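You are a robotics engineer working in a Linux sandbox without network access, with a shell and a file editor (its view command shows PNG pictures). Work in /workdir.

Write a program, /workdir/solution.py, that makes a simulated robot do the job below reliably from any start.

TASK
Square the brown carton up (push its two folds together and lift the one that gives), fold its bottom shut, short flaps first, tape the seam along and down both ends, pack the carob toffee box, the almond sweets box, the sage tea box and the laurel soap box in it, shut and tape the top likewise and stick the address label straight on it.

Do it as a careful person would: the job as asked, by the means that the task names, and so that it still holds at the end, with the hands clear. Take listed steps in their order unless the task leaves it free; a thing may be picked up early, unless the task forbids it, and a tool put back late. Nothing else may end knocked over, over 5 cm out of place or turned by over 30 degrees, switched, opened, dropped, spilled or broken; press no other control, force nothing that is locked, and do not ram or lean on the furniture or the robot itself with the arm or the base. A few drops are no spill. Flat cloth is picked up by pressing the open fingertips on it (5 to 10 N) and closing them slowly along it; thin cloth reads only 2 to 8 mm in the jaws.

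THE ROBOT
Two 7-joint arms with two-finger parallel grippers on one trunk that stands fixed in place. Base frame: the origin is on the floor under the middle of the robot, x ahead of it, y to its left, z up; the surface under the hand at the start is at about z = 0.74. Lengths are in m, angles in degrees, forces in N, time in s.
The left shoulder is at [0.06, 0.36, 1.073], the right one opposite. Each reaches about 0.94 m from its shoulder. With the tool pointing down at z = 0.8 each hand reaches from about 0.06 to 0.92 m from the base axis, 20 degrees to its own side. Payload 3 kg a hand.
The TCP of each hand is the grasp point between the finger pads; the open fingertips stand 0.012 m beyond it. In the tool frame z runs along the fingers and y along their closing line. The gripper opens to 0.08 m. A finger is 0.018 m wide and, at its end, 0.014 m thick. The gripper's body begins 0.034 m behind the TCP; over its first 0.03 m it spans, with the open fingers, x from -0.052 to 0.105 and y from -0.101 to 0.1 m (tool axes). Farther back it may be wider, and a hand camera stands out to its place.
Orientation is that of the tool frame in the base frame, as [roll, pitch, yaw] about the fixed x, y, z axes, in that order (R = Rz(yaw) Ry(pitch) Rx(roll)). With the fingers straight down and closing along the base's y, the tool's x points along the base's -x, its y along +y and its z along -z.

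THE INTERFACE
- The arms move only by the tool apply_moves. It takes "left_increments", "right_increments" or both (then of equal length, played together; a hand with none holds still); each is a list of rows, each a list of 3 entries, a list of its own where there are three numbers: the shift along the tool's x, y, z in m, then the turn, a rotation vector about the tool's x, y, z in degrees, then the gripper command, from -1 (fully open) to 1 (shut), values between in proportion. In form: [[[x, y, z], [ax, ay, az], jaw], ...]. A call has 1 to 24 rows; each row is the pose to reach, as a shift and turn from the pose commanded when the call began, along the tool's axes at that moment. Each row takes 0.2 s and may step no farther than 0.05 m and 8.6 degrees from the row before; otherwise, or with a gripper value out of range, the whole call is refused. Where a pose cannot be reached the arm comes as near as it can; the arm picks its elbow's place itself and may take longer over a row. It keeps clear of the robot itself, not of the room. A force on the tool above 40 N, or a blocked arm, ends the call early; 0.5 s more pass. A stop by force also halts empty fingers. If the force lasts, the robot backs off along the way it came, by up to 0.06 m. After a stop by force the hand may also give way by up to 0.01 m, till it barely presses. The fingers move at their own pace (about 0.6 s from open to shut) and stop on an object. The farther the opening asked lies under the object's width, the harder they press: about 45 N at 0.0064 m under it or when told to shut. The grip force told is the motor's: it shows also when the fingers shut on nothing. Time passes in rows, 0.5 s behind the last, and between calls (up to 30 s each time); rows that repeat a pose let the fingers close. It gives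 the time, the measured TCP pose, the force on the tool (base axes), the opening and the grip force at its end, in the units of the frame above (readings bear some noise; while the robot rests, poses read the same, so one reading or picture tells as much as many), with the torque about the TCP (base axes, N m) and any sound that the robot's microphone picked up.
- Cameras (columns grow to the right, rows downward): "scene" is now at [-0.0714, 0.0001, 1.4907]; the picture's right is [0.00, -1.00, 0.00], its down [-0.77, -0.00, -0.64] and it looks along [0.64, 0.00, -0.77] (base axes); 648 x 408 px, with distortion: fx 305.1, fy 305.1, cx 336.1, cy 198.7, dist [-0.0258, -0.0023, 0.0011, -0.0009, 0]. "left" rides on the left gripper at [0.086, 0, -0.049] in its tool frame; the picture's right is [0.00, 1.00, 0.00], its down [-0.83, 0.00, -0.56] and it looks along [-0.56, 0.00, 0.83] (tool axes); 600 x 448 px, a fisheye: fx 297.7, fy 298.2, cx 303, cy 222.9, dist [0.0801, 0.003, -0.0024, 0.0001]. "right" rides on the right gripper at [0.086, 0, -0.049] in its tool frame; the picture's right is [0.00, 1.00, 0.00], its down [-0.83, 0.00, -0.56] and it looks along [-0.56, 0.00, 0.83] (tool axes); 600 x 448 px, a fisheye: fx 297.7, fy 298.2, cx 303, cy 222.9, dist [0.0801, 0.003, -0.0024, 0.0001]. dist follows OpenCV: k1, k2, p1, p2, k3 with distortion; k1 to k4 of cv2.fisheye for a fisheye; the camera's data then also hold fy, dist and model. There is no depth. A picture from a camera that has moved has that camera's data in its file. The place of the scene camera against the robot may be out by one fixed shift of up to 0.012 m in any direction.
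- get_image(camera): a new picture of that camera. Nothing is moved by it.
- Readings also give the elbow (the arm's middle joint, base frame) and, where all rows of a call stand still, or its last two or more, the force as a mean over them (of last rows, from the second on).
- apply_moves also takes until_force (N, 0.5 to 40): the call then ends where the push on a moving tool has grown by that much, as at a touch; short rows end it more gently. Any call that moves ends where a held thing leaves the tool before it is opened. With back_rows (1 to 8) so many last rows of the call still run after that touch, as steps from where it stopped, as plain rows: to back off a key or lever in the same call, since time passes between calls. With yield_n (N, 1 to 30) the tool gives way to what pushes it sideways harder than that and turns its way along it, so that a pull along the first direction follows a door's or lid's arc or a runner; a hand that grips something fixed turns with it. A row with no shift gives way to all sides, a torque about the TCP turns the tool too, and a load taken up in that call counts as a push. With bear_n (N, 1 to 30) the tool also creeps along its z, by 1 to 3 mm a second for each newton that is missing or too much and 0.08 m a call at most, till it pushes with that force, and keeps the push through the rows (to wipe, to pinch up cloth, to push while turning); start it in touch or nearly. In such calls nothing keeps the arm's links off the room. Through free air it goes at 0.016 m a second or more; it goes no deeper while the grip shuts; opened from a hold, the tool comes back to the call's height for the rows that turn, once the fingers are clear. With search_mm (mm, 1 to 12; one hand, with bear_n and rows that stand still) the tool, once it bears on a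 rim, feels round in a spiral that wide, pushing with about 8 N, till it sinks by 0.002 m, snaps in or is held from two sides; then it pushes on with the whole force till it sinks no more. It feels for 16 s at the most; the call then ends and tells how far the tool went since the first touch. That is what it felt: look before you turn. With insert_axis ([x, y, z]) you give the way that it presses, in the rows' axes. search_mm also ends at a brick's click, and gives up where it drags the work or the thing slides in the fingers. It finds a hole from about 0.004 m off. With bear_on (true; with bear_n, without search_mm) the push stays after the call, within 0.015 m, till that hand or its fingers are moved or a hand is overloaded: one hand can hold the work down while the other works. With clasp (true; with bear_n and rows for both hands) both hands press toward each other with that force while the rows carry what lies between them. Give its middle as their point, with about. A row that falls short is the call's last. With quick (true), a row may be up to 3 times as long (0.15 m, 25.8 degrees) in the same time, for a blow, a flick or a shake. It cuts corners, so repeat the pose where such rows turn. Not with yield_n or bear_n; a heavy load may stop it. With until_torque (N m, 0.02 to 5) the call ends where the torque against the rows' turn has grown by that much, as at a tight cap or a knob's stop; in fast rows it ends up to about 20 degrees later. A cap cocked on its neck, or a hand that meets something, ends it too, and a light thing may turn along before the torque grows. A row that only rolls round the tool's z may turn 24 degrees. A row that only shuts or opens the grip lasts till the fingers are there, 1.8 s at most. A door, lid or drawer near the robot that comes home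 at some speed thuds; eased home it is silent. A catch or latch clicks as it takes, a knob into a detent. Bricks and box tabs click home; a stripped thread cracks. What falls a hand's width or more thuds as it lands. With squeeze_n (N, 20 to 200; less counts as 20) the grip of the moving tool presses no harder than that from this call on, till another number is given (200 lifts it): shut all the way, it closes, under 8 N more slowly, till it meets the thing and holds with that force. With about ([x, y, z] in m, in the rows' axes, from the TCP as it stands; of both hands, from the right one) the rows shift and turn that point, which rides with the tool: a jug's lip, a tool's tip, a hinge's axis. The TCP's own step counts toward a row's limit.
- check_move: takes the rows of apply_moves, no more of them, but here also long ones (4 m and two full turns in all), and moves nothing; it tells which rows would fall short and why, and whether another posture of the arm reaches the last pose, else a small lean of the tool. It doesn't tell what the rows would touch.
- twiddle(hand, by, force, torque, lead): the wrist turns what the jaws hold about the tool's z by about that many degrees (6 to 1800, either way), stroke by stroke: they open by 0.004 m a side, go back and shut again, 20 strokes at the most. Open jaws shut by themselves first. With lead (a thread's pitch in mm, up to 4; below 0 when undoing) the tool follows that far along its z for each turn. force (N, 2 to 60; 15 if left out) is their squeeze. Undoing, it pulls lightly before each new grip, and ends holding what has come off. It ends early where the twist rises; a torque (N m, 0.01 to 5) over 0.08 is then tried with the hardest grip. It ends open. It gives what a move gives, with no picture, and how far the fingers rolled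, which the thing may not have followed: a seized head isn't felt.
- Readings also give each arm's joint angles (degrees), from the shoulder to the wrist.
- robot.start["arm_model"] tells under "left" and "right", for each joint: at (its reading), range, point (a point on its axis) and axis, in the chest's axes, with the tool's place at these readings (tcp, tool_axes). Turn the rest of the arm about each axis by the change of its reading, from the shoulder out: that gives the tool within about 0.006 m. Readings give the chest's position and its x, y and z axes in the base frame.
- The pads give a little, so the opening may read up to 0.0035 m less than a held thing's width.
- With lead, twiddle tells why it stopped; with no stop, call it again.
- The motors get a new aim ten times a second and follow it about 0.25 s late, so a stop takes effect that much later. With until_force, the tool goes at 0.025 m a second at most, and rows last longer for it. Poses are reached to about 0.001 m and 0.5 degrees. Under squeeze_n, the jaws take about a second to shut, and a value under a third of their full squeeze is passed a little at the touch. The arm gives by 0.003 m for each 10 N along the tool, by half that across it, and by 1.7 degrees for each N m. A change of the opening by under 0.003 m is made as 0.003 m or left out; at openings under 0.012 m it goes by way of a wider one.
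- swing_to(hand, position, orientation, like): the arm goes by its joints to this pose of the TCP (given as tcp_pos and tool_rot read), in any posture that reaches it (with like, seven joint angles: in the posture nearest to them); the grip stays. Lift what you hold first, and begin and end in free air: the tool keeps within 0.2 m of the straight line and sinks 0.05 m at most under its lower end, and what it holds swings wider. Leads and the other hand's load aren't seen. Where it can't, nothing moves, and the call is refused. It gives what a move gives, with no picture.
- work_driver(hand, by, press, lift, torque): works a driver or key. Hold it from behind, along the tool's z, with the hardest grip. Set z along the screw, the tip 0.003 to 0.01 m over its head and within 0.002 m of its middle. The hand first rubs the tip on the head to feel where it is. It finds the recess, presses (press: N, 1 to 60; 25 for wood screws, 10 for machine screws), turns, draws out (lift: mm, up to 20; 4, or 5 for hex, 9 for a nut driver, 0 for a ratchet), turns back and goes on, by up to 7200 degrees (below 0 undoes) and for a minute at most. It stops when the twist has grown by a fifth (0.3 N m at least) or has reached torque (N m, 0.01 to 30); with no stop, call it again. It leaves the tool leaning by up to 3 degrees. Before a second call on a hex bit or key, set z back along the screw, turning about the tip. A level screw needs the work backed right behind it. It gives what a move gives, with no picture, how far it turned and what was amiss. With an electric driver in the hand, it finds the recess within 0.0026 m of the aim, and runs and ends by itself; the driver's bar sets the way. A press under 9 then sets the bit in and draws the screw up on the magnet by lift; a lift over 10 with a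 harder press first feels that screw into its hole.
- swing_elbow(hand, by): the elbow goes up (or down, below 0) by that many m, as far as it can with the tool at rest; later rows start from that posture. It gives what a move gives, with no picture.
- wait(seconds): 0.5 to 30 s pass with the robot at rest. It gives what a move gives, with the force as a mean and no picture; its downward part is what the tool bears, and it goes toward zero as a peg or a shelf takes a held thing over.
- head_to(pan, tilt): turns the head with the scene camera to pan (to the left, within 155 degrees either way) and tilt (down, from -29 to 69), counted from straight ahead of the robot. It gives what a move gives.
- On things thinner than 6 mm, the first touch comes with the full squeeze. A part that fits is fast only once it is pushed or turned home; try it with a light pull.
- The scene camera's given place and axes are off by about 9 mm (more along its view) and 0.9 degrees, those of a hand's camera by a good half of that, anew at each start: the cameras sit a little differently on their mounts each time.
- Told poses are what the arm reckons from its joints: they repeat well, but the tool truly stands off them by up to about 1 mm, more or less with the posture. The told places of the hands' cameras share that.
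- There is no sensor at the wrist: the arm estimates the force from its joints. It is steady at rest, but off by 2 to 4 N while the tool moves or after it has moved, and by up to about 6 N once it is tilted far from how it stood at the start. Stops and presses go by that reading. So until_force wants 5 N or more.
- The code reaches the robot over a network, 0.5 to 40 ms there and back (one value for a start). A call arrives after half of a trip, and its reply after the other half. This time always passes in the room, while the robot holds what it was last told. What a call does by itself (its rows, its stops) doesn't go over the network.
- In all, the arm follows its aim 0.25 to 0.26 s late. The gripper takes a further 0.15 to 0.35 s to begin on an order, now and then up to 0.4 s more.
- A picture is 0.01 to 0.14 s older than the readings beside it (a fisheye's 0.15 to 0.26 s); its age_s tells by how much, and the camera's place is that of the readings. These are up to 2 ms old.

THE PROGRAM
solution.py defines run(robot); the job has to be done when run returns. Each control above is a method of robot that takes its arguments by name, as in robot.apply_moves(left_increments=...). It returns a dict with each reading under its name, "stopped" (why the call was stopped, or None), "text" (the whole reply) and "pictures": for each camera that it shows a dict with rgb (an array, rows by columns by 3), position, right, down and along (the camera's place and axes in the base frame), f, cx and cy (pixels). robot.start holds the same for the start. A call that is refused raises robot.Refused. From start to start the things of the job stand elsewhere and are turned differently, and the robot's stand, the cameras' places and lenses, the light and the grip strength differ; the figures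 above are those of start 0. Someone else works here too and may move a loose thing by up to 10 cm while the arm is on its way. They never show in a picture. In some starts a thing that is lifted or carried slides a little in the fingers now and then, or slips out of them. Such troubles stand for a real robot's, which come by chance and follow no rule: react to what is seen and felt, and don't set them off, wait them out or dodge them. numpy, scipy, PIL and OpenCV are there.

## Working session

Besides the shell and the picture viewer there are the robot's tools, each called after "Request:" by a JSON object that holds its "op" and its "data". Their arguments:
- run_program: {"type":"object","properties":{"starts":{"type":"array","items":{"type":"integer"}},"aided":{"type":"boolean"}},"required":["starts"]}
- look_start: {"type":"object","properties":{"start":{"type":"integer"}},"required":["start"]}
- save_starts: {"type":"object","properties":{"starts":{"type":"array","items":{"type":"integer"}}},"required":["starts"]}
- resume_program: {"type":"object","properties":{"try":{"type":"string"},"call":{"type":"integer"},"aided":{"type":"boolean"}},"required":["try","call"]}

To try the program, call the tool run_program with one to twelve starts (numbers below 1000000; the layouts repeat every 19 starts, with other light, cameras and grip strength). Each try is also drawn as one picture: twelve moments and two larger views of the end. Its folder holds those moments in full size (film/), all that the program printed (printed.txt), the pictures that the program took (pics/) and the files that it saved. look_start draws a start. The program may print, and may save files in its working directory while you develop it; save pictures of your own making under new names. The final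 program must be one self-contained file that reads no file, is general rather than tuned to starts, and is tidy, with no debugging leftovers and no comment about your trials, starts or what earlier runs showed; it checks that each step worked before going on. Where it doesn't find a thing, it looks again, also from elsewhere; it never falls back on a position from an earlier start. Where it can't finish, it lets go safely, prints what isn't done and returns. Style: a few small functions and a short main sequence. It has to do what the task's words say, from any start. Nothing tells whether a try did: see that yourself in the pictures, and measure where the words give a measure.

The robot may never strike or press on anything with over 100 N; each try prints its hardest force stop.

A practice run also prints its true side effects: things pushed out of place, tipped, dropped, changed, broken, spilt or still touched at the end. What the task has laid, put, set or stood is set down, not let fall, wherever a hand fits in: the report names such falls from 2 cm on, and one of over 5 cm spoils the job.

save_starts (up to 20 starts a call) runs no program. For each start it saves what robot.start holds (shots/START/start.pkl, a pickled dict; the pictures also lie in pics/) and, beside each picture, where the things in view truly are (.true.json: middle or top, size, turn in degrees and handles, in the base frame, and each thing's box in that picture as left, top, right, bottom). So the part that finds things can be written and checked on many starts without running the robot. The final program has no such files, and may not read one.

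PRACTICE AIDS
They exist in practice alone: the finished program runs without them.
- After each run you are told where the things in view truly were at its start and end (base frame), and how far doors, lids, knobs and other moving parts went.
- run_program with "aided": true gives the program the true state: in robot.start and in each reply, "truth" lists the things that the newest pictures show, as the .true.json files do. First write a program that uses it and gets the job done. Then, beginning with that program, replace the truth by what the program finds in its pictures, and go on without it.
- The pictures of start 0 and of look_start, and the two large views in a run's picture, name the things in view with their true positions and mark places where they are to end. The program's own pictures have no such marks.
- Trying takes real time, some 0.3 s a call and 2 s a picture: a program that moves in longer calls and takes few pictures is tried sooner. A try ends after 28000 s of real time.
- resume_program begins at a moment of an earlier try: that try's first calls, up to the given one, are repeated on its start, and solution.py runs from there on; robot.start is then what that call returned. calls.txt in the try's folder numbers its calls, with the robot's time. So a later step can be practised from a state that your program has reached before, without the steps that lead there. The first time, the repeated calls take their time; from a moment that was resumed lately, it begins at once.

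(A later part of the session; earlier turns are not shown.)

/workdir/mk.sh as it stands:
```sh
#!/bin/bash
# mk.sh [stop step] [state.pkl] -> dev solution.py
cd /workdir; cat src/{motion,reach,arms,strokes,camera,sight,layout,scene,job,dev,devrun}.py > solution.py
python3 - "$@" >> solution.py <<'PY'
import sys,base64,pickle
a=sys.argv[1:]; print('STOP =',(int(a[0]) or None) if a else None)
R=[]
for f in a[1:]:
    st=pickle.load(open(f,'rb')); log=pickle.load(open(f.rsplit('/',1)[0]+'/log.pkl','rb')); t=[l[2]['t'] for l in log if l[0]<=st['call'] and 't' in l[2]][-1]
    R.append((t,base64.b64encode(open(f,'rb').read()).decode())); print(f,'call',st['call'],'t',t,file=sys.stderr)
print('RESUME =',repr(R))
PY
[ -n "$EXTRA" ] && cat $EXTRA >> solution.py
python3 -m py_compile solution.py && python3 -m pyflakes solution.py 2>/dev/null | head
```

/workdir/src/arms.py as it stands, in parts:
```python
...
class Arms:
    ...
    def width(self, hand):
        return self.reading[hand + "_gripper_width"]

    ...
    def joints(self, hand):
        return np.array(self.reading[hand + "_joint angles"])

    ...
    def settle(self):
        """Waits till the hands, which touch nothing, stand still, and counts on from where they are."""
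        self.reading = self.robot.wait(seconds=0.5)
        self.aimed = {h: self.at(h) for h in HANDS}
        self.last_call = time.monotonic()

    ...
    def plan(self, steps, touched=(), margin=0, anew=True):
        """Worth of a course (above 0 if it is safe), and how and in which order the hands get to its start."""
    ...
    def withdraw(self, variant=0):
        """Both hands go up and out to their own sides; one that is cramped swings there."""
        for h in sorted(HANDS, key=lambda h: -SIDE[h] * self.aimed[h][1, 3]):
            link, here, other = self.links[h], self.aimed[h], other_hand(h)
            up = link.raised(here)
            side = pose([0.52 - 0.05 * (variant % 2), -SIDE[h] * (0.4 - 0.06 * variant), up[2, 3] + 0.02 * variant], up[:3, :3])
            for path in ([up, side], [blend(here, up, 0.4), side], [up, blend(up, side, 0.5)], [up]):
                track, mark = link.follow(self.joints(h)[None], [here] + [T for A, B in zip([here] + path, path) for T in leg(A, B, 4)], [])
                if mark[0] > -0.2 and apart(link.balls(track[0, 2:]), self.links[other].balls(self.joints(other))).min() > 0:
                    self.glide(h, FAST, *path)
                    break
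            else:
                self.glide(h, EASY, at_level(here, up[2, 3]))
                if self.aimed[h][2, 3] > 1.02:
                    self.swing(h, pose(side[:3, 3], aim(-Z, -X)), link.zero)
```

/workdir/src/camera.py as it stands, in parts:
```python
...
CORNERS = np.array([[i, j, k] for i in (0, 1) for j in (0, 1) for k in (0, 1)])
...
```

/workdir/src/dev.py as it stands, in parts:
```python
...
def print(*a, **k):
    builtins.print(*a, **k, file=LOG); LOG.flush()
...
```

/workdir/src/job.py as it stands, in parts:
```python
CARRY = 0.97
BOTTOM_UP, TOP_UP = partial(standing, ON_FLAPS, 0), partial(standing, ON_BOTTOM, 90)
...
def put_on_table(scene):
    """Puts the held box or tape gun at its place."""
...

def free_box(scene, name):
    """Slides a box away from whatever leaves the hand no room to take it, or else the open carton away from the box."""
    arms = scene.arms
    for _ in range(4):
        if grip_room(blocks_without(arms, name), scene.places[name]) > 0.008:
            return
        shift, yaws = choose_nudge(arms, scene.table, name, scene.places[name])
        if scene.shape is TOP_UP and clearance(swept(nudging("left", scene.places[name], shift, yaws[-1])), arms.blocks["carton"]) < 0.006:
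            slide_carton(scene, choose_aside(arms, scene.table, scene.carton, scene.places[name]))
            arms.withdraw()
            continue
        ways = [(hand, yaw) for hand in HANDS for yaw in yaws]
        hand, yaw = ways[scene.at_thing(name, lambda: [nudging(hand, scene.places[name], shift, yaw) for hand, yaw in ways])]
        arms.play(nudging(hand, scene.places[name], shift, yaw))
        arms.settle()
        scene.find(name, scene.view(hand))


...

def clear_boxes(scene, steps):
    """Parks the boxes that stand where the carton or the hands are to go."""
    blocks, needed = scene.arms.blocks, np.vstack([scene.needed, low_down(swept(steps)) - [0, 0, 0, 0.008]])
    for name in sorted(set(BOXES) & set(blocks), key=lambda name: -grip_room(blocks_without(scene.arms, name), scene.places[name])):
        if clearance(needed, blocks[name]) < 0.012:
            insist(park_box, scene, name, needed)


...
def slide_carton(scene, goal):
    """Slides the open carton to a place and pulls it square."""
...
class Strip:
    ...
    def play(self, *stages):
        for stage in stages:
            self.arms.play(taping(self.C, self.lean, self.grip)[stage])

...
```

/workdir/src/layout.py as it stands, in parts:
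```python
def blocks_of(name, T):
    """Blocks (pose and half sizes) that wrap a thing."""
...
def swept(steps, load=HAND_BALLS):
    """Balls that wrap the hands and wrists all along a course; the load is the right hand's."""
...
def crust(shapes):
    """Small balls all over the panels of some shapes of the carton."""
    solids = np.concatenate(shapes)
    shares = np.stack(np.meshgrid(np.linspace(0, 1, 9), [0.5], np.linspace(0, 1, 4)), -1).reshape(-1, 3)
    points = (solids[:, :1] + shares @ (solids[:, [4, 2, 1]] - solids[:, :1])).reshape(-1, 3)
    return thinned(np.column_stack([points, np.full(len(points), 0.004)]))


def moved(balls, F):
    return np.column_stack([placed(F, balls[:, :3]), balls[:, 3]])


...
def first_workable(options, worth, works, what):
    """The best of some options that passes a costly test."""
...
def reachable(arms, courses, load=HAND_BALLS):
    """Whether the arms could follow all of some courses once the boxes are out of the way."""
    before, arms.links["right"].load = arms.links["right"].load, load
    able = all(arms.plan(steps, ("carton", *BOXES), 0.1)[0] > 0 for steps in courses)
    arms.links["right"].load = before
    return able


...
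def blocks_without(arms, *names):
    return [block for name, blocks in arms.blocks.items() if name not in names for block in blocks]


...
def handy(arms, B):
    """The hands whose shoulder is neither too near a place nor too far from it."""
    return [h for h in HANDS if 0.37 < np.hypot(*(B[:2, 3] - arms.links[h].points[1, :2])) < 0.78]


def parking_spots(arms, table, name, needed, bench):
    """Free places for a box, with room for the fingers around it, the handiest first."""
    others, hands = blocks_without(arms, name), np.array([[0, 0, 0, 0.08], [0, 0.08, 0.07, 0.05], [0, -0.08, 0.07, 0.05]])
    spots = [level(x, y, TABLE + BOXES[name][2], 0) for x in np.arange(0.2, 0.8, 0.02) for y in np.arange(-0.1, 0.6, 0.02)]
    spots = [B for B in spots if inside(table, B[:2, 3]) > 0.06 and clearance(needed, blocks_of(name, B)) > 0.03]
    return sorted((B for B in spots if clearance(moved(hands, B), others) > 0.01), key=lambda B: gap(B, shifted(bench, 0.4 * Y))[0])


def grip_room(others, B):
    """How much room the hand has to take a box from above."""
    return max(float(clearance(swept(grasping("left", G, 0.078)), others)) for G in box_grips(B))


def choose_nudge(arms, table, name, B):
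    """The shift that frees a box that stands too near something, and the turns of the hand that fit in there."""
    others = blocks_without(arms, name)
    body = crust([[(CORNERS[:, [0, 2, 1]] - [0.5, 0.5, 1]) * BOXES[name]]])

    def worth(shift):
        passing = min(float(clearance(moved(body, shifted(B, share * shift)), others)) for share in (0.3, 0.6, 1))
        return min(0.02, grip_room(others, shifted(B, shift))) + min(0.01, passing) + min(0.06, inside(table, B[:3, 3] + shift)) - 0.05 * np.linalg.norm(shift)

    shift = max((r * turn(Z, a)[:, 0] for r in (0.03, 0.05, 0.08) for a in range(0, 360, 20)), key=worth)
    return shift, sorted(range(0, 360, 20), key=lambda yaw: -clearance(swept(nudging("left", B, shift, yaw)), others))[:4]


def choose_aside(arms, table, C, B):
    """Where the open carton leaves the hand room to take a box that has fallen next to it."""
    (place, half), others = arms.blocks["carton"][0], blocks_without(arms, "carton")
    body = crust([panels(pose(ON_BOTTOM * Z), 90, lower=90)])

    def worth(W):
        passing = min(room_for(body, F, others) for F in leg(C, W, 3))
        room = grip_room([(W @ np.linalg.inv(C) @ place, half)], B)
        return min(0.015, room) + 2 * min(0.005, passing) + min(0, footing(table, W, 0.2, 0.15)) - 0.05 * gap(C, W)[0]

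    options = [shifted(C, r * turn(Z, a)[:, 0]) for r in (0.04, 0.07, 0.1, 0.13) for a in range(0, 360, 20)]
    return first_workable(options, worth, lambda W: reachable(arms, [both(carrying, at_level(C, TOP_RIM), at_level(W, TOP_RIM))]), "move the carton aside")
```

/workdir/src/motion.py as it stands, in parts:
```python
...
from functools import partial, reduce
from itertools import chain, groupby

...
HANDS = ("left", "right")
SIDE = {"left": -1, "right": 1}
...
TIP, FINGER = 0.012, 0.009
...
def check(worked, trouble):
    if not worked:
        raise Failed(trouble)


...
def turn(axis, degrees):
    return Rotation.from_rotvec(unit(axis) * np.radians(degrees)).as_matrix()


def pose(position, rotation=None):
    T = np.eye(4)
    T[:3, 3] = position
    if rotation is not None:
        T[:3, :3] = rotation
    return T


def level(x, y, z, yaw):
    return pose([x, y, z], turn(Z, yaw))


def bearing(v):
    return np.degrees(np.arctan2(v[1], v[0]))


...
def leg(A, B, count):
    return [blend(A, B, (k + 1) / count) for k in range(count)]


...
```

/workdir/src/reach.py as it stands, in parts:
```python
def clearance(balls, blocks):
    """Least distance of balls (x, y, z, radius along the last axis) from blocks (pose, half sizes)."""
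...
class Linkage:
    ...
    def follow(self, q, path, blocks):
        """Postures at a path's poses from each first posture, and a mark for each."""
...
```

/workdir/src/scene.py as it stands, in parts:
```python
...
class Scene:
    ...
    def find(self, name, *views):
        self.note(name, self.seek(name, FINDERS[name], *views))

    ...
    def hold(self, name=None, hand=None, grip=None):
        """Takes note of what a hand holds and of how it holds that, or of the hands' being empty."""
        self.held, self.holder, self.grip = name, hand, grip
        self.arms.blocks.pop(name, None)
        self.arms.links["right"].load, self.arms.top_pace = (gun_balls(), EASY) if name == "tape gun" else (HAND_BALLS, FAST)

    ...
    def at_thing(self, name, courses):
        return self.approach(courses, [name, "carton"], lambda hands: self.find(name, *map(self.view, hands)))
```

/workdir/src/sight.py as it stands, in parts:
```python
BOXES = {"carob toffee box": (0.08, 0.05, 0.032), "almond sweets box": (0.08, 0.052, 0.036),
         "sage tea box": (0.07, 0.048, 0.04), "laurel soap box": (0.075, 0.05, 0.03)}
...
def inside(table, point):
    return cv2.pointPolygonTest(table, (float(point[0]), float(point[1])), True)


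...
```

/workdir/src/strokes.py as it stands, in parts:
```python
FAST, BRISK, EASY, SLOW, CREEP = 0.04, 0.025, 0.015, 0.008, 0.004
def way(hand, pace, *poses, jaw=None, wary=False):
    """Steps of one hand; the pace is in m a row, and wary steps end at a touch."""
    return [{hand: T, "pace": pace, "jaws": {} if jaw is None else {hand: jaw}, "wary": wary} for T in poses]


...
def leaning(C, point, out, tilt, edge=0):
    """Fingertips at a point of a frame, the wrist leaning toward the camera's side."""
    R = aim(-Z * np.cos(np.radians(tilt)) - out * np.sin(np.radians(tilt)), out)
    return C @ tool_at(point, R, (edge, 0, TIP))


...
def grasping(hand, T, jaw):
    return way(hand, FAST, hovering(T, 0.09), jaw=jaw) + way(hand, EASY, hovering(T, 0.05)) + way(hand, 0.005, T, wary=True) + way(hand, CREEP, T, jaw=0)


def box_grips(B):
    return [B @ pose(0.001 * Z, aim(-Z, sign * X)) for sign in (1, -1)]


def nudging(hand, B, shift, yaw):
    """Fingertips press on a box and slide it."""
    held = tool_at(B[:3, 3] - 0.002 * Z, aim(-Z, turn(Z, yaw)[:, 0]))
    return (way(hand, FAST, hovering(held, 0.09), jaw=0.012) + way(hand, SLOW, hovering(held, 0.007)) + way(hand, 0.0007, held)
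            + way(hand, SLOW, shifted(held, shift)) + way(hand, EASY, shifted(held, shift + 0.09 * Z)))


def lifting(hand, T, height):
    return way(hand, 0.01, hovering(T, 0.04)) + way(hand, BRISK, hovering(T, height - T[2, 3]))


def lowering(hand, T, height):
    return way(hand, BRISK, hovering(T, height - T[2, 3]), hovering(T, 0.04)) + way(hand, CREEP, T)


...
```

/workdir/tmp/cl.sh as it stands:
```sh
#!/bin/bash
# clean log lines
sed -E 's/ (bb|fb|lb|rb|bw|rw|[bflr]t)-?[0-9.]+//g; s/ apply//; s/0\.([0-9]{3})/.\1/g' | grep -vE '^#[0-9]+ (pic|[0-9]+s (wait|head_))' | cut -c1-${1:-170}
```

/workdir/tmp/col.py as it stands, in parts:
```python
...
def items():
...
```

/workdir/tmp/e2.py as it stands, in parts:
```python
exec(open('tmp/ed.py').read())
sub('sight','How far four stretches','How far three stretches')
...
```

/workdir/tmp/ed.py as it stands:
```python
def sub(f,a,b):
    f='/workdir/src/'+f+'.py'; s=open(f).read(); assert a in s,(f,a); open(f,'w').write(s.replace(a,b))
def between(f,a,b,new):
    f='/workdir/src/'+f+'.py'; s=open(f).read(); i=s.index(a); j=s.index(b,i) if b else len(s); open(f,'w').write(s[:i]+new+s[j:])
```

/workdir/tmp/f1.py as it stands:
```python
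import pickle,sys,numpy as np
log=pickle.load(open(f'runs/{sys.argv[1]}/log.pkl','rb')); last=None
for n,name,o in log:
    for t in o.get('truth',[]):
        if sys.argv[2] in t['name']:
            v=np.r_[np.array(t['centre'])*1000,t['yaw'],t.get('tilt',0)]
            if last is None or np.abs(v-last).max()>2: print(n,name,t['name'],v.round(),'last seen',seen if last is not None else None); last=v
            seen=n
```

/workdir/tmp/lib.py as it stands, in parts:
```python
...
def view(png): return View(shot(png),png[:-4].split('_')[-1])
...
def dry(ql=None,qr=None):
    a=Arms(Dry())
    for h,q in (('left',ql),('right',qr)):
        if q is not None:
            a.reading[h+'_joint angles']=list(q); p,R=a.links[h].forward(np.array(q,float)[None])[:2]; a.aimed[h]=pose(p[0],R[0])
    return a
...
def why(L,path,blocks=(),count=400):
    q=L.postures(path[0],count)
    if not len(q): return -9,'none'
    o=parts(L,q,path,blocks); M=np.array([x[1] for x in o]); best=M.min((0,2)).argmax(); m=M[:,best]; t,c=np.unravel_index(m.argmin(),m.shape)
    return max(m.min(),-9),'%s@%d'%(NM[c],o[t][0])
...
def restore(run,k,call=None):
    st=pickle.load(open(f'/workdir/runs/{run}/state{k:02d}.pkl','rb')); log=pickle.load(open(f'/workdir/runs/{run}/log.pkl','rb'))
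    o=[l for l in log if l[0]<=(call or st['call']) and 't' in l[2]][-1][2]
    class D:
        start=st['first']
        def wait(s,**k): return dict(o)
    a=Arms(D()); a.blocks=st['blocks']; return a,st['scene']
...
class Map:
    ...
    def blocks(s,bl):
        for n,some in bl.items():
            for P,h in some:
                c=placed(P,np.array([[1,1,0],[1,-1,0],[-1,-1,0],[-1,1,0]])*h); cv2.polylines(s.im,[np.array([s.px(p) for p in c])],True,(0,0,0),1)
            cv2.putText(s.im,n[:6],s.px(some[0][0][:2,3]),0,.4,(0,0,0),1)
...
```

```bash
cd /workdir && cat > tmp/p3.py <<'E'
exec(open('tmp/lib.py').read())
a,sc=restore('087_start54',11,460); a.keep_in_touch=lambda:None
name='almond sweets box'; B=level(.361,.35,.776,119); a.blocks[name]=blocks_of(name,B); a.blocks.pop('carob toffee box')
print(handy(a,B), grip_room(blocks_without(a,name),B), {n:b[0][0][:3,3] for n,b in a.blocks.items()})
for h in HANDS:
    for G in box_grips(B):
        st=grasping(h,G,.078)+lifting(h,G,.97)
        print(h,a.plan(st,[name,'carton'])[0], why(a.links[h],[s[h] for s in st],blocks_without(a,name,'carton')))
E
OMP_NUM_THREADS=1 python3 tmp/p3.py; grep -n "^#40[0-9]\|^#38[0-9]" runs/080_start16/log.txt | head -0; grep -B12 -A25 '^#442' runs/080_start16/log.txt | sh tmp/cl.sh 120
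```

```text
['right'] 0.032105879298048215 {'leaflet': array([ 0.7423, -0.087 ,  0.873 ]), 'label': array([0.5134, 0.3012, 0.7775]), 'almond sweets box': array([0.361, 0.35 , 0.758]), 'sage tea box': array([0.5337, 0.1342, 0.76  ]), 'carton': array([ 0.4626, -0.156 ,  0.8218]), 'laurel soap box': array([0.4208, 0.4602, 0.755 ]), 'tape gun': array([ 0.6392, -0.4601,  0.769 ])}
left 2.991007425420508 (np.float64(0.39845701023792607), 'j4@5')
left 2.973308482685755 (np.float64(0.42044337019617234), 'j4@5')
right -1.621117115020752 (np.float64(0.693819593143752), 'j7@5')
right -1.6211141347885132 (np.float64(0.6155771333556946), 'hand@2')
  WITHDRAW ['-3.54 l0r0'] [0.97, 0.76, 0.8]
  LET GO done
#435 718s R[.520 -.401 1.137] F[2.2 1.6 0.0] w62 lw87.5
#436 721s swing R[.354 .242 1.137] F[1.3 0.7 0.4] w62
#437 723s R[.371 .276 .876] F[0.7 0.6 0.3] w62
  enter right True dq [-1  0  2  0 -1  0  0] [  56   21   10   81   -4   79 -154]
  ready 6 / 8 3.23 r2l0 2s
  note almond (.369,.275,120) err[-3 -0] -0.5
#440 725s R[.369 .275 .876] F[1.8 0.8 -0.1] w37
#441 728s R[.369 .275 .793] F[1.6 0.7 0.9] w12
#442 731s R[.369 .275 .787] F[1.4 -0.3 4.6] w12
#443 732s R[.319 .276 .788] F[0.6 1.5 4.4] w12
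#444 734s R[.319 .275 .875] F[1.7 1.0 0.0] w12
  note almond (.319,.275,120) err[-2 -0] -0.1
#447 740s R[.320 .275 .867] F[1.7 0.9 0.0] w12
  ready 1 / 2 3.52 l0r0 0s
  note almond (.320,.276,120) err[-1 1] -0.5
#450 742s R[.320 .277 .867] F[2.1 0.1 -0.2] w78
#451 743s R[.320 .276 .827] F[1.5 0.9 -0.3] w78
#452 745s R[.319 .276 .777] F[1.5 0.2 0.1] w78
#453 747s R[.319 .276 .777] F[1.9 0.6 0.0] w51
#454 749s R[.319 .277 .817] F[1.9 1.5 -2.3] w51
#455 751s R[.320 .276 .971] F[1.5 1.2 -0.8] w51
#456 754s R[.467 -.127 .971] F[2.3 1.1 -0.7] w51 lw87.5
  ready 0 / 1 3.50 r0l0 0s
  look top (.436,-.156,-138) [ 91 -44   1 -49   2] sh0.80 err[1 4] yaw-0.2 tilt90 lw88 1s
#461 758s R[.467 -.128 .840] F[2.1 0.7 0.2] w51
#462 761s R[.470 -.126 .809] F[3.8 2.1 20.4] w51
```

```bash
cd /workdir && cat tmp/ed.py && cat > tmp/e.py <<'E'
exec(open('tmp/ed.py').read())
between('strokes','def nudging(','def lifting(','''def nudging(hand, B, size, side, distance, lean, facing):
    """The fingertips go down beside a box and push it away from that side."""
    def tips(s, h):
        return leaning(B @ level(0, 0, 0, 90 * side), [s - size[side % 2] / 2 - FINGER, 0, h], facing * X, facing * lean)

    return (way(hand, FAST, tips(-0.013, 0.09), jaw=0.02) + way(hand, EASY, tips(-0.013, 0.02)) + way(hand, 0.005, tips(-0.013, -0.012), wary=True)
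            + way(hand, SLOW, tips(distance, -0.012), tips(distance - 0.013, -0.012)) + way(hand, EASY, tips(distance - 0.013, 0.09)))


''')
between('layout','def choose_nudge(','def choose_aside(','''def choose_nudge(arms, table, name, B):
    """The push that frees a box that stands too near something."""
    others = blocks_without(arms, name)
    body = crust([[(CORNERS[:, [0, 2, 1]] - [0.5, 0.5, 1]) * BOXES[name]]])

    def worth(push):
        track = leg(B, B @ pose(push[1] * turn(Z, 90 * push[0])[:, 0]), 3)
        passing = min(0.01, clearance(swept(nudging("left", B, BOXES[name], *push)), others), *(clearance(moved(body, F), others) for F in track))
        return min(0.02, grip_room(others, track[-1])) + 2 * passing + min(0.06, inside(table, track[-1][:2, 3])) - 0.05 * push[1]

    pushes = list(product(range(4), (0.03, 0.05, 0.08), (0, 20, -20), (1, -1)))
    return first_workable(pushes, worth, lambda push: any(reachable(arms, [nudging(h, B, BOXES[name], *push)]) for h in HANDS), f"push the {name} free")


''')
sub('motion','from itertools import chain, groupby','from itertools import chain, groupby, product')
between('job','def free_box(','def clear_boxes(','''def nudge_box(scene, name):
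    def courses():
        return [nudging(hand, scene.places[name], BOXES[name], *push) for hand in HANDS]

    push = choose_nudge(scene.arms, scene.table, name, scene.places[name])
    chosen = scene.at_thing(name, courses)
    scene.arms.play(courses()[chosen])
    scene.arms.settle()
    scene.find(name, scene.view(HANDS[chosen]))


def free_box(scene, name):
    """Pushes a box away from whatever leaves the hand no room to take it, or slides the open carton away from the box."""
    arms = scene.arms
    for _ in range(4):
        if grip_room(blocks_without(arms, name), scene.places[name]) > 0.008:
            return
        arms.withdraw()
        if scene.shape is TOP_UP and grip_room(arms.blocks["carton"], scene.places[name]) <= 0.008:
            slide_carton(scene, choose_aside(arms, scene.table, scene.carton, scene.places[name]))
        else:
            nudge_box(scene, name)


def take_box(scene, name, goal):
    """Picks a box up with a hand that can bring it to a goal, if possible without a change of posture."""
    def picking(hand, k):
        grip = box_grips(scene.places[name])[k]
        return grasping(hand, grip, 0.078) + lifting(hand, grip, CARRY)

    def easy(ways):
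        return [(hand, k, rest) for hand, k, rest in ways
                if hand in handy(arms, scene.places[name]) and arms.plan(picking(hand, k) + rest, [name, "carton"])[0] > 0]

    arms = scene.arms
    if name not in arms.blocks:
        scene.find(name)
    free_box(scene, name)
    ways = easy([(hand, k, lowering(hand, goal, CARRY)) for hand in HANDS for k in (0, 1)])
    if not ways:
        arms.withdraw()
        ways = [(hand, k, []) for hand in HANDS if arms.plan(lowering(hand, goal, CARRY), [name, "carton"], -0.1)[0] > 0 for k in (0, 1)]
        ways = easy(ways) or ways
    check(ways, f"no hand can bring the {name} to its place")
    hand, k, _ = ways[scene.at_thing(name, lambda: [picking(hand, k) + rest for hand, k, rest in ways])]
    arms.play(picking(hand, k)[:-2], squeeze_n=20)
    check(abs(arms.width(hand) - BOXES[name][1]) < 0.006, f"the {name} is not in the hand")
    scene.hold(name, hand)
    scene.homes[name] = scene.places[name]
    arms.play(picking(hand, k)[-2:])


def park_box(scene, name, needed):
    arms = scene.arms
    spots = parking_spots(arms, scene.table, name, needed, scene.bench)
    hands = sorted(HANDS, key=lambda hand: hand not in handy(arms, scene.places[name]))
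    options = [(hand, B) for hand in hands for B in [B for B in spots if hand in handy(arms, B)][:20]]
    spot = next((B for hand, B in options if arms.plan(lowering(hand, box_grips(B)[1], CARRY), [name])[0] > 0), None)
    check(spot is not None, f"there is no room for the {name}")
    take_box(scene, name, box_grips(spot)[1])
    scene.homes[name] = spot
    put_on_table(scene)


''')
E
python3 tmp/e.py && cat > tmp/p3.py <<'E'
exec(open('tmp/lib.py').read())
a,sc=restore('087_start54',11,386); a.keep_in_touch=lambda:None
name='almond sweets box'; B=sc['places'][name]; a.blocks.pop('carob toffee box'); others=blocks_without(a,name)
t=time.time(); push=choose_nudge(a,sc['table'],name,B); print(push,time.time()-t, B[:3,3], bearing(B[:,0]))
end=B@pose(push[1]*turn(Z,90*push[0])[:,0]); print(end[:3,3],grip_room(others,B),grip_room(others,end),clearance(swept(nudging('left',B,BOXES[name],*push)),others))
for h in HANDS: print(h,a.plan(nudging(h,B,BOXES[name],*push),[name,'carton'])[0])
E
OMP_NUM_THREADS=1 python3 tmp/p3.py
```

```text
def sub(f,a,b):
    f='/workdir/src/'+f+'.py'; s=open(f).read(); assert a in s,(f,a); open(f,'w').write(s.replace(a,b))
def between(f,a,b,new):
    f='/workdir/src/'+f+'.py'; s=open(f).read(); i=s.index(a); j=s.index(b,i) if b else len(s); open(f,'w').write(s[:i]+new+s[j:])
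(3, 0.03, -20, -1) 0.7955868244171143 [0.372  0.2752 0.776 ] 118.99179029470366
[0.3982 0.2897 0.776 ] -0.009966912538152514 -0.009999999999999905 0.034373463562759776
left -18.21933852816756
right 3.56869211216968
```

```bash
cd /workdir && cat >> tmp/p3.py <<'E'
body = crust([[(CORNERS[:, [0, 2, 1]] - [0.5, 0.5, 1]) * BOXES[name]]])
for side in range(4):
    for d in (.03,.05,.08):
        tr=leg(B,B@pose(d*turn(Z,90*side)[:,0]),3)
        print(side,d,tr[-1][:2,3],'grip %.3f'%grip_room(others,tr[-1]),'body %.3f'%min(clearance(moved(body,F),others) for F in tr),'hand',np.round([clearance(swept(nudging('left',B,BOXES[name],side,d,l,f)),others) for l in (0,20,-20,30) for f in (1,-1)],3))
print(a.blocks['label'])
E
OMP_NUM_THREADS=1 python3 tmp/p3.py; python3 - <<'E'
import json
t=json.load(open('/workdir/shots/16/pics/000_scene.true.json')); t=t if isinstance(t,list) else t.get('things',t)
for x in t:
    if 'label' in x['name'] or 'almond' in x['name']: print(x)
E
```

```text
(3, 0.03, -20, -1) 0.8887994289398193 [0.372  0.2752 0.776 ] 118.99179029470366
[0.3982 0.2897 0.776 ] -0.009966912538152514 -0.009999999999999905 0.034373463562759776
left -18.21933852816756
right 3.56869211216968
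0 0.03 [0.3575 0.3014] grip -0.002 body 0.042 hand [-0.012 -0.012 -0.016 -0.016 -0.016 -0.016 -0.021 -0.021]
0 0.05 [0.3478 0.3189] grip 0.015 body 0.042 hand [-0.012 -0.012 -0.016 -0.016 -0.016 -0.016 -0.021 -0.021]
0 0.08 [0.3332 0.3452] grip 0.043 body 0.043 hand [-0.012 -0.012 -0.016 -0.016 -0.016 -0.016 -0.021 -0.021]
1 0.03 [0.3458 0.2607] grip -0.005 body 0.052 hand [-0.016 -0.016 -0.009 -0.009 -0.021 -0.035 -0.006 -0.006]
1 0.05 [0.3283 0.251 ] grip 0.007 body 0.059 hand [-0.016 -0.016 -0.009 -0.009 -0.021 -0.035 -0.006 -0.006]
1 0.08 [0.302  0.2364] grip 0.033 body 0.069 hand [-0.016 -0.016 -0.009 -0.009 -0.021 -0.035 -0.006 -0.006]
2 0.03 [0.3865 0.249 ] grip -0.011 body 0.042 hand [-0.009 -0.009 -0.015 -0.015  0.006  0.006 -0.021 -0.021]
2 0.05 [0.3962 0.2315] grip -0.011 body 0.043 hand [-0.011 -0.011 -0.016 -0.016 -0.01  -0.01  -0.021 -0.021]
2 0.08 [0.4108 0.2052] grip -0.011 body 0.043 hand [-0.012 -0.012 -0.016 -0.016 -0.015 -0.015 -0.021 -0.021]
3 0.03 [0.3982 0.2897] grip -0.010 body 0.012 hand [ 0.002  0.021 -0.035 -0.01   0.03   0.034 -0.035 -0.012]
3 0.05 [0.4157 0.2994] grip -0.027 body -0.007 hand [ 0.002  0.    -0.035 -0.018  0.03   0.018 -0.037 -0.029]
3 0.08 [0.442 0.314] grip -0.033 body -0.022 hand [-0.011 -0.011 -0.035 -0.018  0.004  0.004 -0.039 -0.029]
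[(array([[ 0.8409, -0.5411,  0.    ,  0.5134],
       [ 0.5411,  0.8409,  0.    ,  0.3012],
       [ 0.    ,  0.    ,  1.    ,  0.7775],
       [ 0.    ,  0.    ,  0.    ,  1.    ]]), array([0.06  , 0.06  , 0.0375])), (array([[ 0.8409, -0.5411,  0.    ,  0.4916],
       [ 0.5411,  0.8409,  0.    ,  0.2871],
       [ 0.    ,  0.    ,  1.    ,  0.815 ],
       [ 0.    ,  0.    ,  0.    ,  1.    ]]), array([0.057, 0.038, 0.001]))]
{'name': 'almond sweets box', 'centre': [0.372, 0.275, 0.758], 'size': [0.08, 0.052, 0.036], 'yaw': -60.0, 'tilt': 0, 'foot_top_z': [0.74, 0.776], 'box': [214, 213, 252, 246]}
{'name': 'address label', 'centre': [0.493, 0.287, 0.815], 'size': [0.076, 0.114, 0.0], 'yaw': -57.0, 'tilt': 0, 'foot_top_z': [0.814, 0.816], 'box': [213, 163, 254, 201]}
{'name': 'label feeder', 'centre': [0.515, 0.301, 0.777], 'size': [0.12, 0.118, 0.075], 'yaw': -57.0, 'tilt': 0, 'foot_top_z': [0.74, 0.815], 'box': [203, 155, 261, 211]}
```

```bash
cd /workdir && cat > tmp/e.py <<'E'
exec(open('tmp/ed.py').read())
between('strokes','def nudging(','def lifting(','''def nudging(hand, B, size, side, distance, lean, facing):
    """The fingertips go down beside a box and push it away from that side."""
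    def tips(s, back=0):
        return leaning(B @ level(0, 0, 0, 90 * side), [s - size[side % 2] / 2 - FINGER, 0, -0.012], facing * X, facing * lean) @ pose(-back * Z)

    return (way(hand, FAST, tips(-0.012, 0.11), jaw=0.02) + way(hand, EASY, tips(-0.012, 0.035)) + way(hand, 0.005, tips(-0.012), wary=True)
            + way(hand, SLOW, tips(distance), tips(distance - 0.012)) + way(hand, EASY, tips(distance - 0.012, 0.11)))


''')
sub('layout','(0, 20, -20), (1, -1)','(0, 25, -25), (1, -1)')
E
python3 tmp/e.py; sed -i 's/(0,20,-20,30)/(0,25,-25,30)/' tmp/p3.py; OMP_NUM_THREADS=1 python3 tmp/p3.py | head -16
```

```text
(1, 0.05, 25, -1) 0.7127158641815186 [0.372  0.2752 0.776 ] 118.99179029470366
[0.3283 0.251  0.776 ] -0.009966912538152514 0.007133246161578628 0.006119523851253
left -8.683031198834307
right 3.110917893242459
0 0.03 [0.3575 0.3014] grip -0.002 body 0.042 hand [-0.012 -0.012 -0.019 -0.019 -0.019 -0.019 -0.021 -0.021]
0 0.05 [0.3478 0.3189] grip 0.015 body 0.042 hand [-0.012 -0.012 -0.019 -0.019 -0.019 -0.019 -0.021 -0.021]
0 0.08 [0.3332 0.3452] grip 0.043 body 0.043 hand [-0.012 -0.012 -0.019 -0.019 -0.019 -0.019 -0.021 -0.021]
1 0.03 [0.3458 0.2607] grip -0.005 body 0.052 hand [-0.014 -0.014  0.006  0.006 -0.023 -0.039  0.008  0.01 ]
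1 0.05 [0.3283 0.251 ] grip 0.007 body 0.059 hand [-0.014 -0.014  0.006  0.006 -0.023 -0.039  0.008  0.01 ]
1 0.08 [0.302  0.2364] grip 0.033 body 0.069 hand [-0.014 -0.014  0.006  0.006 -0.023 -0.039  0.008  0.01 ]
2 0.03 [0.3865 0.249 ] grip -0.011 body 0.042 hand [-0.009 -0.009 -0.018 -0.018  0.024  0.024 -0.021 -0.021]
2 0.05 [0.3962 0.2315] grip -0.011 body 0.043 hand [-0.011 -0.011 -0.019 -0.019 -0.008 -0.008 -0.021 -0.021]
2 0.08 [0.4108 0.2052] grip -0.011 body 0.043 hand [-0.012 -0.012 -0.019 -0.019 -0.017 -0.017 -0.021 -0.021]
3 0.03 [0.3982 0.2897] grip -0.010 body 0.012 hand [ 0.002  0.02  -0.035 -0.012  0.035  0.053 -0.036 -0.012]
3 0.05 [0.4157 0.2994] grip -0.027 body -0.007 hand [ 0.002  0.    -0.037 -0.023  0.035  0.024 -0.037 -0.029]
3 0.08 [0.442 0.314] grip -0.033 body -0.022 hand [-0.011 -0.011 -0.039 -0.023  0.008  0.007 -0.039 -0.029]
```

```bash
cd /workdir && sed -i 's/min(0.06, inside(table, track\[-1\]\[:2, 3\]))/min(0.045, inside(table, track[-1][:2, 3]))/' src/layout.py && OMP_NUM_THREADS=1 python3 tmp/p3.py | head -4; ./mk.sh 12 runs/087_start54/state11.pkl
```

```text
(1, 0.05, 25, -1) 1.3304035663604736 [0.372  0.2752 0.776 ] 118.99179029470366
[0.3283 0.251  0.776 ] -0.009966912538152514 0.007133246161578628 0.006119523851253
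left -8.683031198834307
right 3.110917893242459runs/087_start54/state11.pkl call 384 t 560.9
```

Request:
{"op": "resume_program", "data": {"try": "087_start54", "call": 384, "aided": true}}

```text
start 54: the program ran to its end; ended at 747 s after 80 calls; force stops 0; side effects: none; picture: runs/089_start54/film.png
truly, at the start (base frame, m): brown carton middle [0.419, -0.182, 0.742], turned 21.0 degrees; carob toffee box middle [0.34, 0.122, 0.756], turned -116.0 degrees; brown carton inside top [0.434, -0.219, 0.818], turned 21.0 degrees; almond sweets box middle [0.372, 0.275, 0.758], turned -60.0 degrees; sage tea box middle [0.535, 0.131, 0.76], turned -4.0 degrees; laurel soap box middle [0.437, 0.084, 0.755], turned 119.0 degrees; address label middle [0.493, 0.287, 0.815], turned -57.0 degrees; label feeder middle [0.515, 0.301, 0.777], turned -57.0 degrees; brown carton left bottom flap middle [0.425, -0.266, 0.748], turned to 0.0 degrees (shut 90.0, open 0.0); brown carton front bottom flap middle [0.449, -0.26, 0.742], turned to 0.0 degrees (shut 90.0, open 0.0); brown carton back bottom flap middle [0.589, -0.207, 0.751], turned to 0.0 degrees (shut 90.0, open 0.0); red tape gun middle [0.6, -0.468, 0.769], turned -8.0 degrees; brown carton left wall middle [0.396, -0.191, 0.748], turned to 2.0 degrees (shut 90.0, open 0.0); brown carton back wall middle [0.56, -0.129, 0.751], turned to 178.0 degrees (shut 90.0, open 0.0); brown carton right top flap middle [0.554, -0.045, 0.744], turned to -0.0 degrees (shut 90.0, open 0.0); brown carton back top flap middle [0.53, -0.05, 0.751], turned to 0.0 degrees (shut 90.0, open 0.0)
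truly, at the end (base frame, m): brown carton middle [0.414, -0.097, 0.787], turned 36.0 degrees; carob toffee box middle [0.432, -0.177, 0.763], turned 35.0 degrees; brown carton inside top [0.46, -0.159, 0.748], turned 36.0 degrees; almond sweets box middle [0.412, 0.266, 0.758], turned -61.0 degrees; sage tea box middle [0.535, 0.131, 0.76], turned -4.0 degrees; laurel soap box middle [0.422, 0.459, 0.755], turned -180.0 degrees; address label middle [0.493, 0.287, 0.815], turned -57.0 degrees; brown carton back top flap middle [0.527, -0.239, 0.859], turned to -46.2 degrees (shut 90.0, open 0.0); brown carton left top flap middle [0.381, -0.217, 0.867], turned to 1.0 degrees (shut 90.0, open 0.0); label feeder middle [0.515, 0.301, 0.777], turned -57.0 degrees; red tape gun middle [0.604, -0.467, 0.769], turned -7.0 degrees; brown carton back wall middle [0.51, -0.217, 0.787], turned to 92.6 degrees (shut 90.0, open 0.0); brown carton right top flap middle [0.544, -0.096, 0.867], turned to -0.1 degrees (shut 90.0, open 0.0); brown carton left wall middle [0.38, -0.217, 0.787], turned to 87.4 degrees (shut 90.0, open 0.0); brown carton front top flap middle [0.398, -0.075, 0.86], turned to -45.5 degrees (shut 90.0, open 0.0); brown carton back bottom flap middle [0.488, -0.186, 0.742], turned to 90.2 degrees (shut 90.0, open 0.0)
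truly, parts that move: brown carton left bottom flap turns from 90 (shut) to 0 (open) degrees: 0 at the start, -0.4 to 109.1 on the way, 89.8 at the end; brown carton front bottom flap turns from 90 (shut) to 0 (open) degrees: 0 at the start, -45.2 to 90.3 on the way, 90.2 at the end; brown carton back bottom flap turns from 90 (shut) to 0 (open) degrees: 0 at the start, -45.3 to 90.3 on the way, 90.2 at the end; brown carton left wall turns from 90 (shut) to 0 (open) degrees: 2 at the start, 2 to 134.7 on the way, 87.4 at the end; brown carton back wall turns from 90 (shut) to 0 (open) degrees: 178 at the start, 45.3 to 178 on the way, 92.6 at the end; brown carton right top flap turns from 90 (shut) to 0 (open) degrees: -0 at the start, -0.1 to -0 on the way, -0.1 at the end; brown carton back top flap turns from 90 (shut) to 0 (open) degrees: 0 at the start, -66.6 to 7.4 on the way, -46.2 at the end; brown carton left top flap turns from 90 (shut) to 0 (open) degrees: 0 at the start, 0 to 1 on the way, 1 at the end
in pack GivenUp() ['there is no room to push the almond sweets box free', 'there is no room to push the almond sweets box free', 'there is no room to push the almond sweets box free', 'there is no room to push the almond sweets box free']
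```

```bash
cd /workdir && awk '/^#2[0-9] /{f=1} f' runs/089_start54/log.txt | sh tmp/cl.sh 150 | head -60; ls runs/089_start54/pics | tail -8; python3 tmp/f1.py 089_start54 almond
```

```text
#20 602s R[.430 -.177 .840] F[-0.9 0.5 0.2] w49 lw87.4
#21 604s R[.431 -.177 .806] F[-0.2 -0.6 19.9] w49 lw87.4
#22 607s R[.432 -.176 .810] F[-0.3 -0.3 5.0] w62 lw87.4
#23 608s R[.431 -.178 .850] F[-0.4 -1.2 0.4] w62 lw87.4
#24 610s R[.430 -.177 .970] F[-2.5 0.1 1.0] w62 lw87.4
#26 614s R[.521 -.399 1.137] F[-1.5 0.0 0.9] w62 lw87.4
#27 615s L[.520 .400 1.137] F[-0.7 0.4 -0.3] w12 lw87.4
  WITHDRAW ['3.59 l0r0'] [0.9]
#28 621s R[.521 -.400 1.137] F[-1.4 0.3 0.1] w20 lw87.4
#29 627s swing R[.286 .228 1.137] F[-0.6 -0.1 1.4] w20
#30 629s R[.285 .227 .875] F[-3.7 0.6 1.6] w20
  enter right True dq [ 7  0 -7  0  1  0 -1] [ 68   3   5 111 -23  50  56]
  ready 1 / 2 3.36 r2l0 0s
  note almond (.371,.277,119) err[-1 2] -0.8
#33 631s R[.285 .230 .875] F[-2.5 0.8 0.7] w20
#34 632s R[.313 .246 .807] F[-1.9 -0.6 1.9] w20
#35 634s R[.326 .253 .776] F[-1.6 0.6 1.8] w20
#36 636s R[.352 .267 .776] F[-1.8 -0.3 1.3] w20
#37 638s R[.311 .245 .875] F[-1.1 0.2 0.7] w20
  note almond (.398,.293,118) err[0 3] -0.8
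#40 645s R[.520 -.401 1.137] F[-3.1 0.5 3.3] w20 lw87.4
#41 646s L[.520 .400 1.137] F[-1.2 -2.4 1.5] w12 lw87.4
  WITHDRAW ['3.65 l0r0'] [0.9]
#42 648s L[.520 .400 1.137] F[-1.2 -2.4 1.6] w20 lw87.4
#43 654s swing L[.403 .417 1.137] F[-2.2 -0.3 -1.0] w20 lw87.4
#44 656s L[.345 .393 .874] F[-0.1 1.1 0.9] w20 lw87.4
  enter left True dq [-3  2  1  0  1  2 -1] [ 102   57 -141  145   54   98   62]
  ready 0 / 2 2.68 l2r0 0s
  note almond (.397,.290,119) err[-1 0] 0.0
#47 658s L[.342 .390 .875] F[-0.4 0.6 -0.3] w20 lw87.4
#48 660s L[.358 .361 .806] F[-1.6 -0.2 0.9] w20 lw87.4
#49 662s L[.365 .349 .775] F[-0.6 0.4 2.4] w20 lw87.4
#50 664s L[.380 .322 .775] F[0.6 -2.8 -0.6] w20 lw87.4
#51 666s L[.357 .363 .874] F[0.0 -1.4 -1.6] w20 lw87.4
  note almond (.411,.267,119) err[-1 1] -0.1
#54 671s L[.357 .363 1.137] F[-0.6 -2.0 -1.9] w20 lw87.4
#55 676s swing L[.520 .400 1.137] F[-2.0 -0.3 1.1] w20 lw87.4
#56 677s R[.520 -.400 1.137] F[-1.7 -0.3 0.3] w20 lw87.4
  WITHDRAW ['3.02 l0r0'] [0.9]
  FAILED there is no room to push the almond sweets box free take_box:1515 free_box:1499 nudge_box:1482 choose_nudge:1253 first_workable:1130 ['-1.03 
there is no room to push the almond sweets box free
#57 691s L[.520 .400 1.137] F[-2.0 -0.3 1.0] w30 lw87.4
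#58 692s R[.520 -.400 1.137] F[-1.3 -0.6 0.4] w30 lw87.4
#60 694s L[.520 .400 1.137] F[-2.0 -0.2 1.4] w30 lw87.4
#61 695s R[.520 -.400 1.137] F[-1.4 -0.5 0.4] w30 lw87.4
  WITHDRAW ['-1.03 l2r0', '-29.64 l0r0', '-1.03 l2r0', '-18.92 l0r0', '-1.03 l2r0', '-1.03 r2l0', '-1.03 l2r0', '-1.03 r2l0'] [0.9]
  LET GO done
#62 696s L[.520 .400 1.137] F[-1.9 -0.2 1.2] w30 lw87.4
#63 697s R[.520 -.400 1.137] F[-1.4 -0.6 0.3] w30 lw87.4
  WITHDRAW ['-1.03 l2r0', '-29.64 l0r0', '-1.03 l2r0', '-18.92 l0r0', '-1.03 l2r0', '-1.03 r2l0', '-1.03 l2r0', '-1.03 r2l0'] [0.9]
  FAILED there is no room to push the almond sweets box free take_box:1515 free_box:1499 nudge_box:1482 choose_nudge:1253 first_workable:1130 ['-1.03 
there is no room to push the almond sweets box free
#64 710s L[.520 .400 1.137] F[-2.0 -0.3 1.1] w30 lw87.4
#65 711s R[.520 -.400 1.137] F[-1.3 -0.6 0.1] w30 lw87.4
#67 713s L[.520 .400 1.137] F[-2.1 -0.2 1.2] w30 lw87.4
#68 714s R[.520 -.400 1.137] F[-1.4 -0.6 0.1] w30 lw87.4
  WITHDRAW ['-1.03 l2r0', '-29.64 l0r0', '-1.03 l2r0', '-18.92 l0r0', '-1.03 l2r0', '-1.03 r2l0', '-1.03 l2r0', '-1.03 r2l0'] [0.9]
  LET GO done
#69 715s L[.520 .400 1.137] F[-2.0 0.0 1.0] w30 lw87.4
#70 716s R[.520 -.400 1.137] F[-1.3 -0.6 0.2] w30 lw87.4
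487_left.json
487_left.png
513_left.json
513_left.png
514_right.json
514_right.png
515_scene.json
515_scene.png
2 wait almond sweets box [372. 275. 758. -60.   0.] last seen None
36 apply_moves almond sweets box [398. 290. 758. -61.   0.] last seen 35
50 apply_moves almond sweets box [412. 266. 758. -61.   0.] last seen 49
```

```bash
cd /workdir && cat > tmp/p3.py <<'E'
exec(open('tmp/lib.py').read())
a,sc=restore('089_start54',11,27); a.keep_in_touch=lambda:None
name='almond sweets box'; B=sc['places'][name]; a.blocks.pop('carob toffee box'); others=blocks_without(a,name)
def put(h,x,y):
    T=pose([x,-SIDE[h]*y,1.137],a.aimed[h][:3,:3]); t,m=a.links[h].follow(a.joints(h)[None],[a.aimed[h],T],[])
    a.reading[h+'_joint angles']=list(t[0,-1]); a.aimed[h]=T; print(h,x,y,m.round(2))
for p in ((.52,.4),(.48,.5),(.44,.58),(.36,.66)):
    put('left',*p)
    for d in (.05,.08):
        print(d,[[round(a.plan(nudging(h,B,BOXES[name],1,d,25,f),[name,'carton'])[0],2) for f in (1,-1)] for h in HANDS])
for f in (1,-1):
    print(why(a.links['right'],[s['right'] for s in nudging('right',B,BOXES[name],1,.08,25,f)],others))
E
OMP_NUM_THREADS=1 python3 tmp/p3.py
```

```text
left 0.52 0.4 [1.]
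0.05 [[np.float64(-1.76), np.float64(-8.68)], [np.float64(-0.22), np.float64(-0.22)]]
0.08 [[np.float64(-1.76), np.float64(-4.65)], [np.float64(-0.22), np.float64(-0.22)]]
left 0.48 0.5 [1.]
0.05 [[np.float64(-1.76), np.float64(-8.68)], [np.float64(3.0), np.float64(3.07)]]
0.08 [[np.float64(-1.76), np.float64(-4.65)], [np.float64(3.0), np.float64(3.07)]]
left 0.44 0.58 [1.]
0.05 [[np.float64(-1.76), np.float64(-8.68)], [np.float64(3.0), np.float64(3.07)]]
0.08 [[np.float64(-1.76), np.float64(-4.65)], [np.float64(3.0), np.float64(3.07)]]
left 0.36 0.66 [1.]
0.05 [[np.float64(-1.76), np.float64(-8.68)], [np.float64(2.99), np.float64(3.06)]]
0.08 [[np.float64(-1.76), np.float64(-4.65)], [np.float64(2.99), np.float64(3.06)]]
(np.float64(0.3059766225825624), 'hand@2')
(np.float64(0.30597662298634704), 'hand@2')
```

```bash
cd /workdir && cat > tmp/e.py <<'E'
exec(open('tmp/ed.py').read())
between('layout','def choose_nudge(','def choose_aside(','''def choose_nudge(arms, table, name, B):
    """The push that frees a box that stands too near something."""
    others = blocks_without(arms, name)
    body = crust([[(CORNERS[:, [0, 2, 1]] - [0.5, 0.5, 1]) * BOXES[name]]])

    def end(side, distance, *_):
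        return B @ pose(distance * turn(Z, 90 * side)[:, 0])

    def worth(push):
        passing = [clearance(moved(body, F), others) for F in leg(B, end(*push), 3)] + [clearance(swept(nudging("left", B, BOXES[name], *push)), others)]
        return min(0.02, grip_room(others, end(*push))) + 2 * min(0.01, *passing) + min(0.04, inside(table, end(*push)[:2, 3])) - 0.05 * push[1]

    def works(push):
        return any(reachable(arms, [nudging(hand, B, BOXES[name], *push)]) for hand in HANDS)

    pushes = product(range(4), (0.03, 0.055, 0.08), (0, 25, -25), (1, -1))
    return first_workable([push for push in pushes if grip_room(others, end(*push)) > grip_room(others, B) + 0.005], worth, works, f"push the {name} free")


''')
sub('arms','side = pose([0.52 - 0.05 * (variant % 2), -SIDE[h] * (0.4 - 0.06 * variant), up[2, 3] + 0.02 * variant], up[:3, :3])','side = pose([0.48 + 0.02 * variant, -SIDE[h] * (0.51 - 0.1 * variant), up[2, 3] + 0.02 * variant], up[:3, :3])')
E
python3 tmp/e.py; ./mk.sh 12 runs/087_start54/state11.pkl
```

```text
runs/087_start54/state11.pkl call 384 t 560.9
```

Request:
{"op": "resume_program", "data": {"try": "087_start54", "call": 384, "aided": true}}

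```text
start 54: the program ran to its end; ended at 736 s after 105 calls; force stops 0; side effects: none; picture: runs/090_start54/film.png
truly, at the start (base frame, m): brown carton middle [0.419, -0.182, 0.742], turned 21.0 degrees; carob toffee box middle [0.34, 0.122, 0.756], turned -116.0 degrees; brown carton inside top [0.434, -0.219, 0.818], turned 21.0 degrees; almond sweets box middle [0.372, 0.275, 0.758], turned -60.0 degrees; sage tea box middle [0.535, 0.131, 0.76], turned -4.0 degrees; laurel soap box middle [0.437, 0.084, 0.755], turned 119.0 degrees; address label middle [0.493, 0.287, 0.815], turned -57.0 degrees; label feeder middle [0.515, 0.301, 0.777], turned -57.0 degrees; brown carton left bottom flap middle [0.425, -0.266, 0.748], turned to 0.0 degrees (shut 90.0, open 0.0); brown carton front bottom flap middle [0.449, -0.26, 0.742], turned to 0.0 degrees (shut 90.0, open 0.0); brown carton back bottom flap middle [0.589, -0.207, 0.751], turned to 0.0 degrees (shut 90.0, open 0.0); red tape gun middle [0.6, -0.468, 0.769], turned -8.0 degrees; brown carton left wall middle [0.396, -0.191, 0.748], turned to 2.0 degrees (shut 90.0, open 0.0); brown carton back wall middle [0.56, -0.129, 0.751], turned to 178.0 degrees (shut 90.0, open 0.0); brown carton right top flap middle [0.554, -0.045, 0.744], turned to -0.0 degrees (shut 90.0, open 0.0); brown carton back top flap middle [0.53, -0.05, 0.751], turned to 0.0 degrees (shut 90.0, open 0.0)
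truly, at the end (base frame, m): brown carton middle [0.414, -0.097, 0.787], turned 36.0 degrees; carob toffee box middle [0.431, -0.177, 0.763], turned -145.0 degrees; brown carton inside top [0.46, -0.159, 0.748], turned 36.0 degrees; almond sweets box middle [0.432, -0.177, 0.797], turned 35.0 degrees; sage tea box middle [0.501, -0.13, 0.767], turned -144.0 degrees; laurel soap box middle [0.501, -0.131, 0.802], turned -143.0 degrees; address label middle [0.493, 0.287, 0.815], turned -57.0 degrees; brown carton back top flap middle [0.527, -0.239, 0.859], turned to -46.2 degrees (shut 90.0, open 0.0); red tape gun middle [0.604, -0.467, 0.769], turned -7.0 degrees; brown carton left top flap middle [0.381, -0.217, 0.867], turned to 1.0 degrees (shut 90.0, open 0.0); label feeder middle [0.515, 0.301, 0.777], turned -57.0 degrees
truly, parts that move: brown carton left bottom flap turns from 90 (shut) to 0 (open) degrees: 0 at the start, 0 to 89.9 on the way, 89.8 at the end; brown carton front bottom flap turns from 90 (shut) to 0 (open) degrees: 0 at the start, 0 to 90.2 on the way, 90.1 at the end; brown carton back bottom flap turns from 90 (shut) to 0 (open) degrees: 0 at the start, 0 to 90.2 on the way, 90.1 at the end; brown carton left wall turns from 90 (shut) to 0 (open) degrees: 2 at the start, 2 to 87.4 on the way, 87.4 at the end; brown carton back wall turns from 90 (shut) to 0 (open) degrees: 178 at the start, 92.6 to 178 on the way, 92.6 at the end; brown carton right top flap turns from 90 (shut) to 0 (open) degrees: -0 at the start, -0.6 to -0 on the way, -0.6 at the end; brown carton back top flap turns from 90 (shut) to 0 (open) degrees: 0 at the start, -70.1 to 0 on the way, -46.2 at the end; brown carton front top flap turns from 90 (shut) to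 0 (open) degrees: -45.5 at the start, -71.7 to -45.5 on the way, -45.5 at the end
DONE []
```

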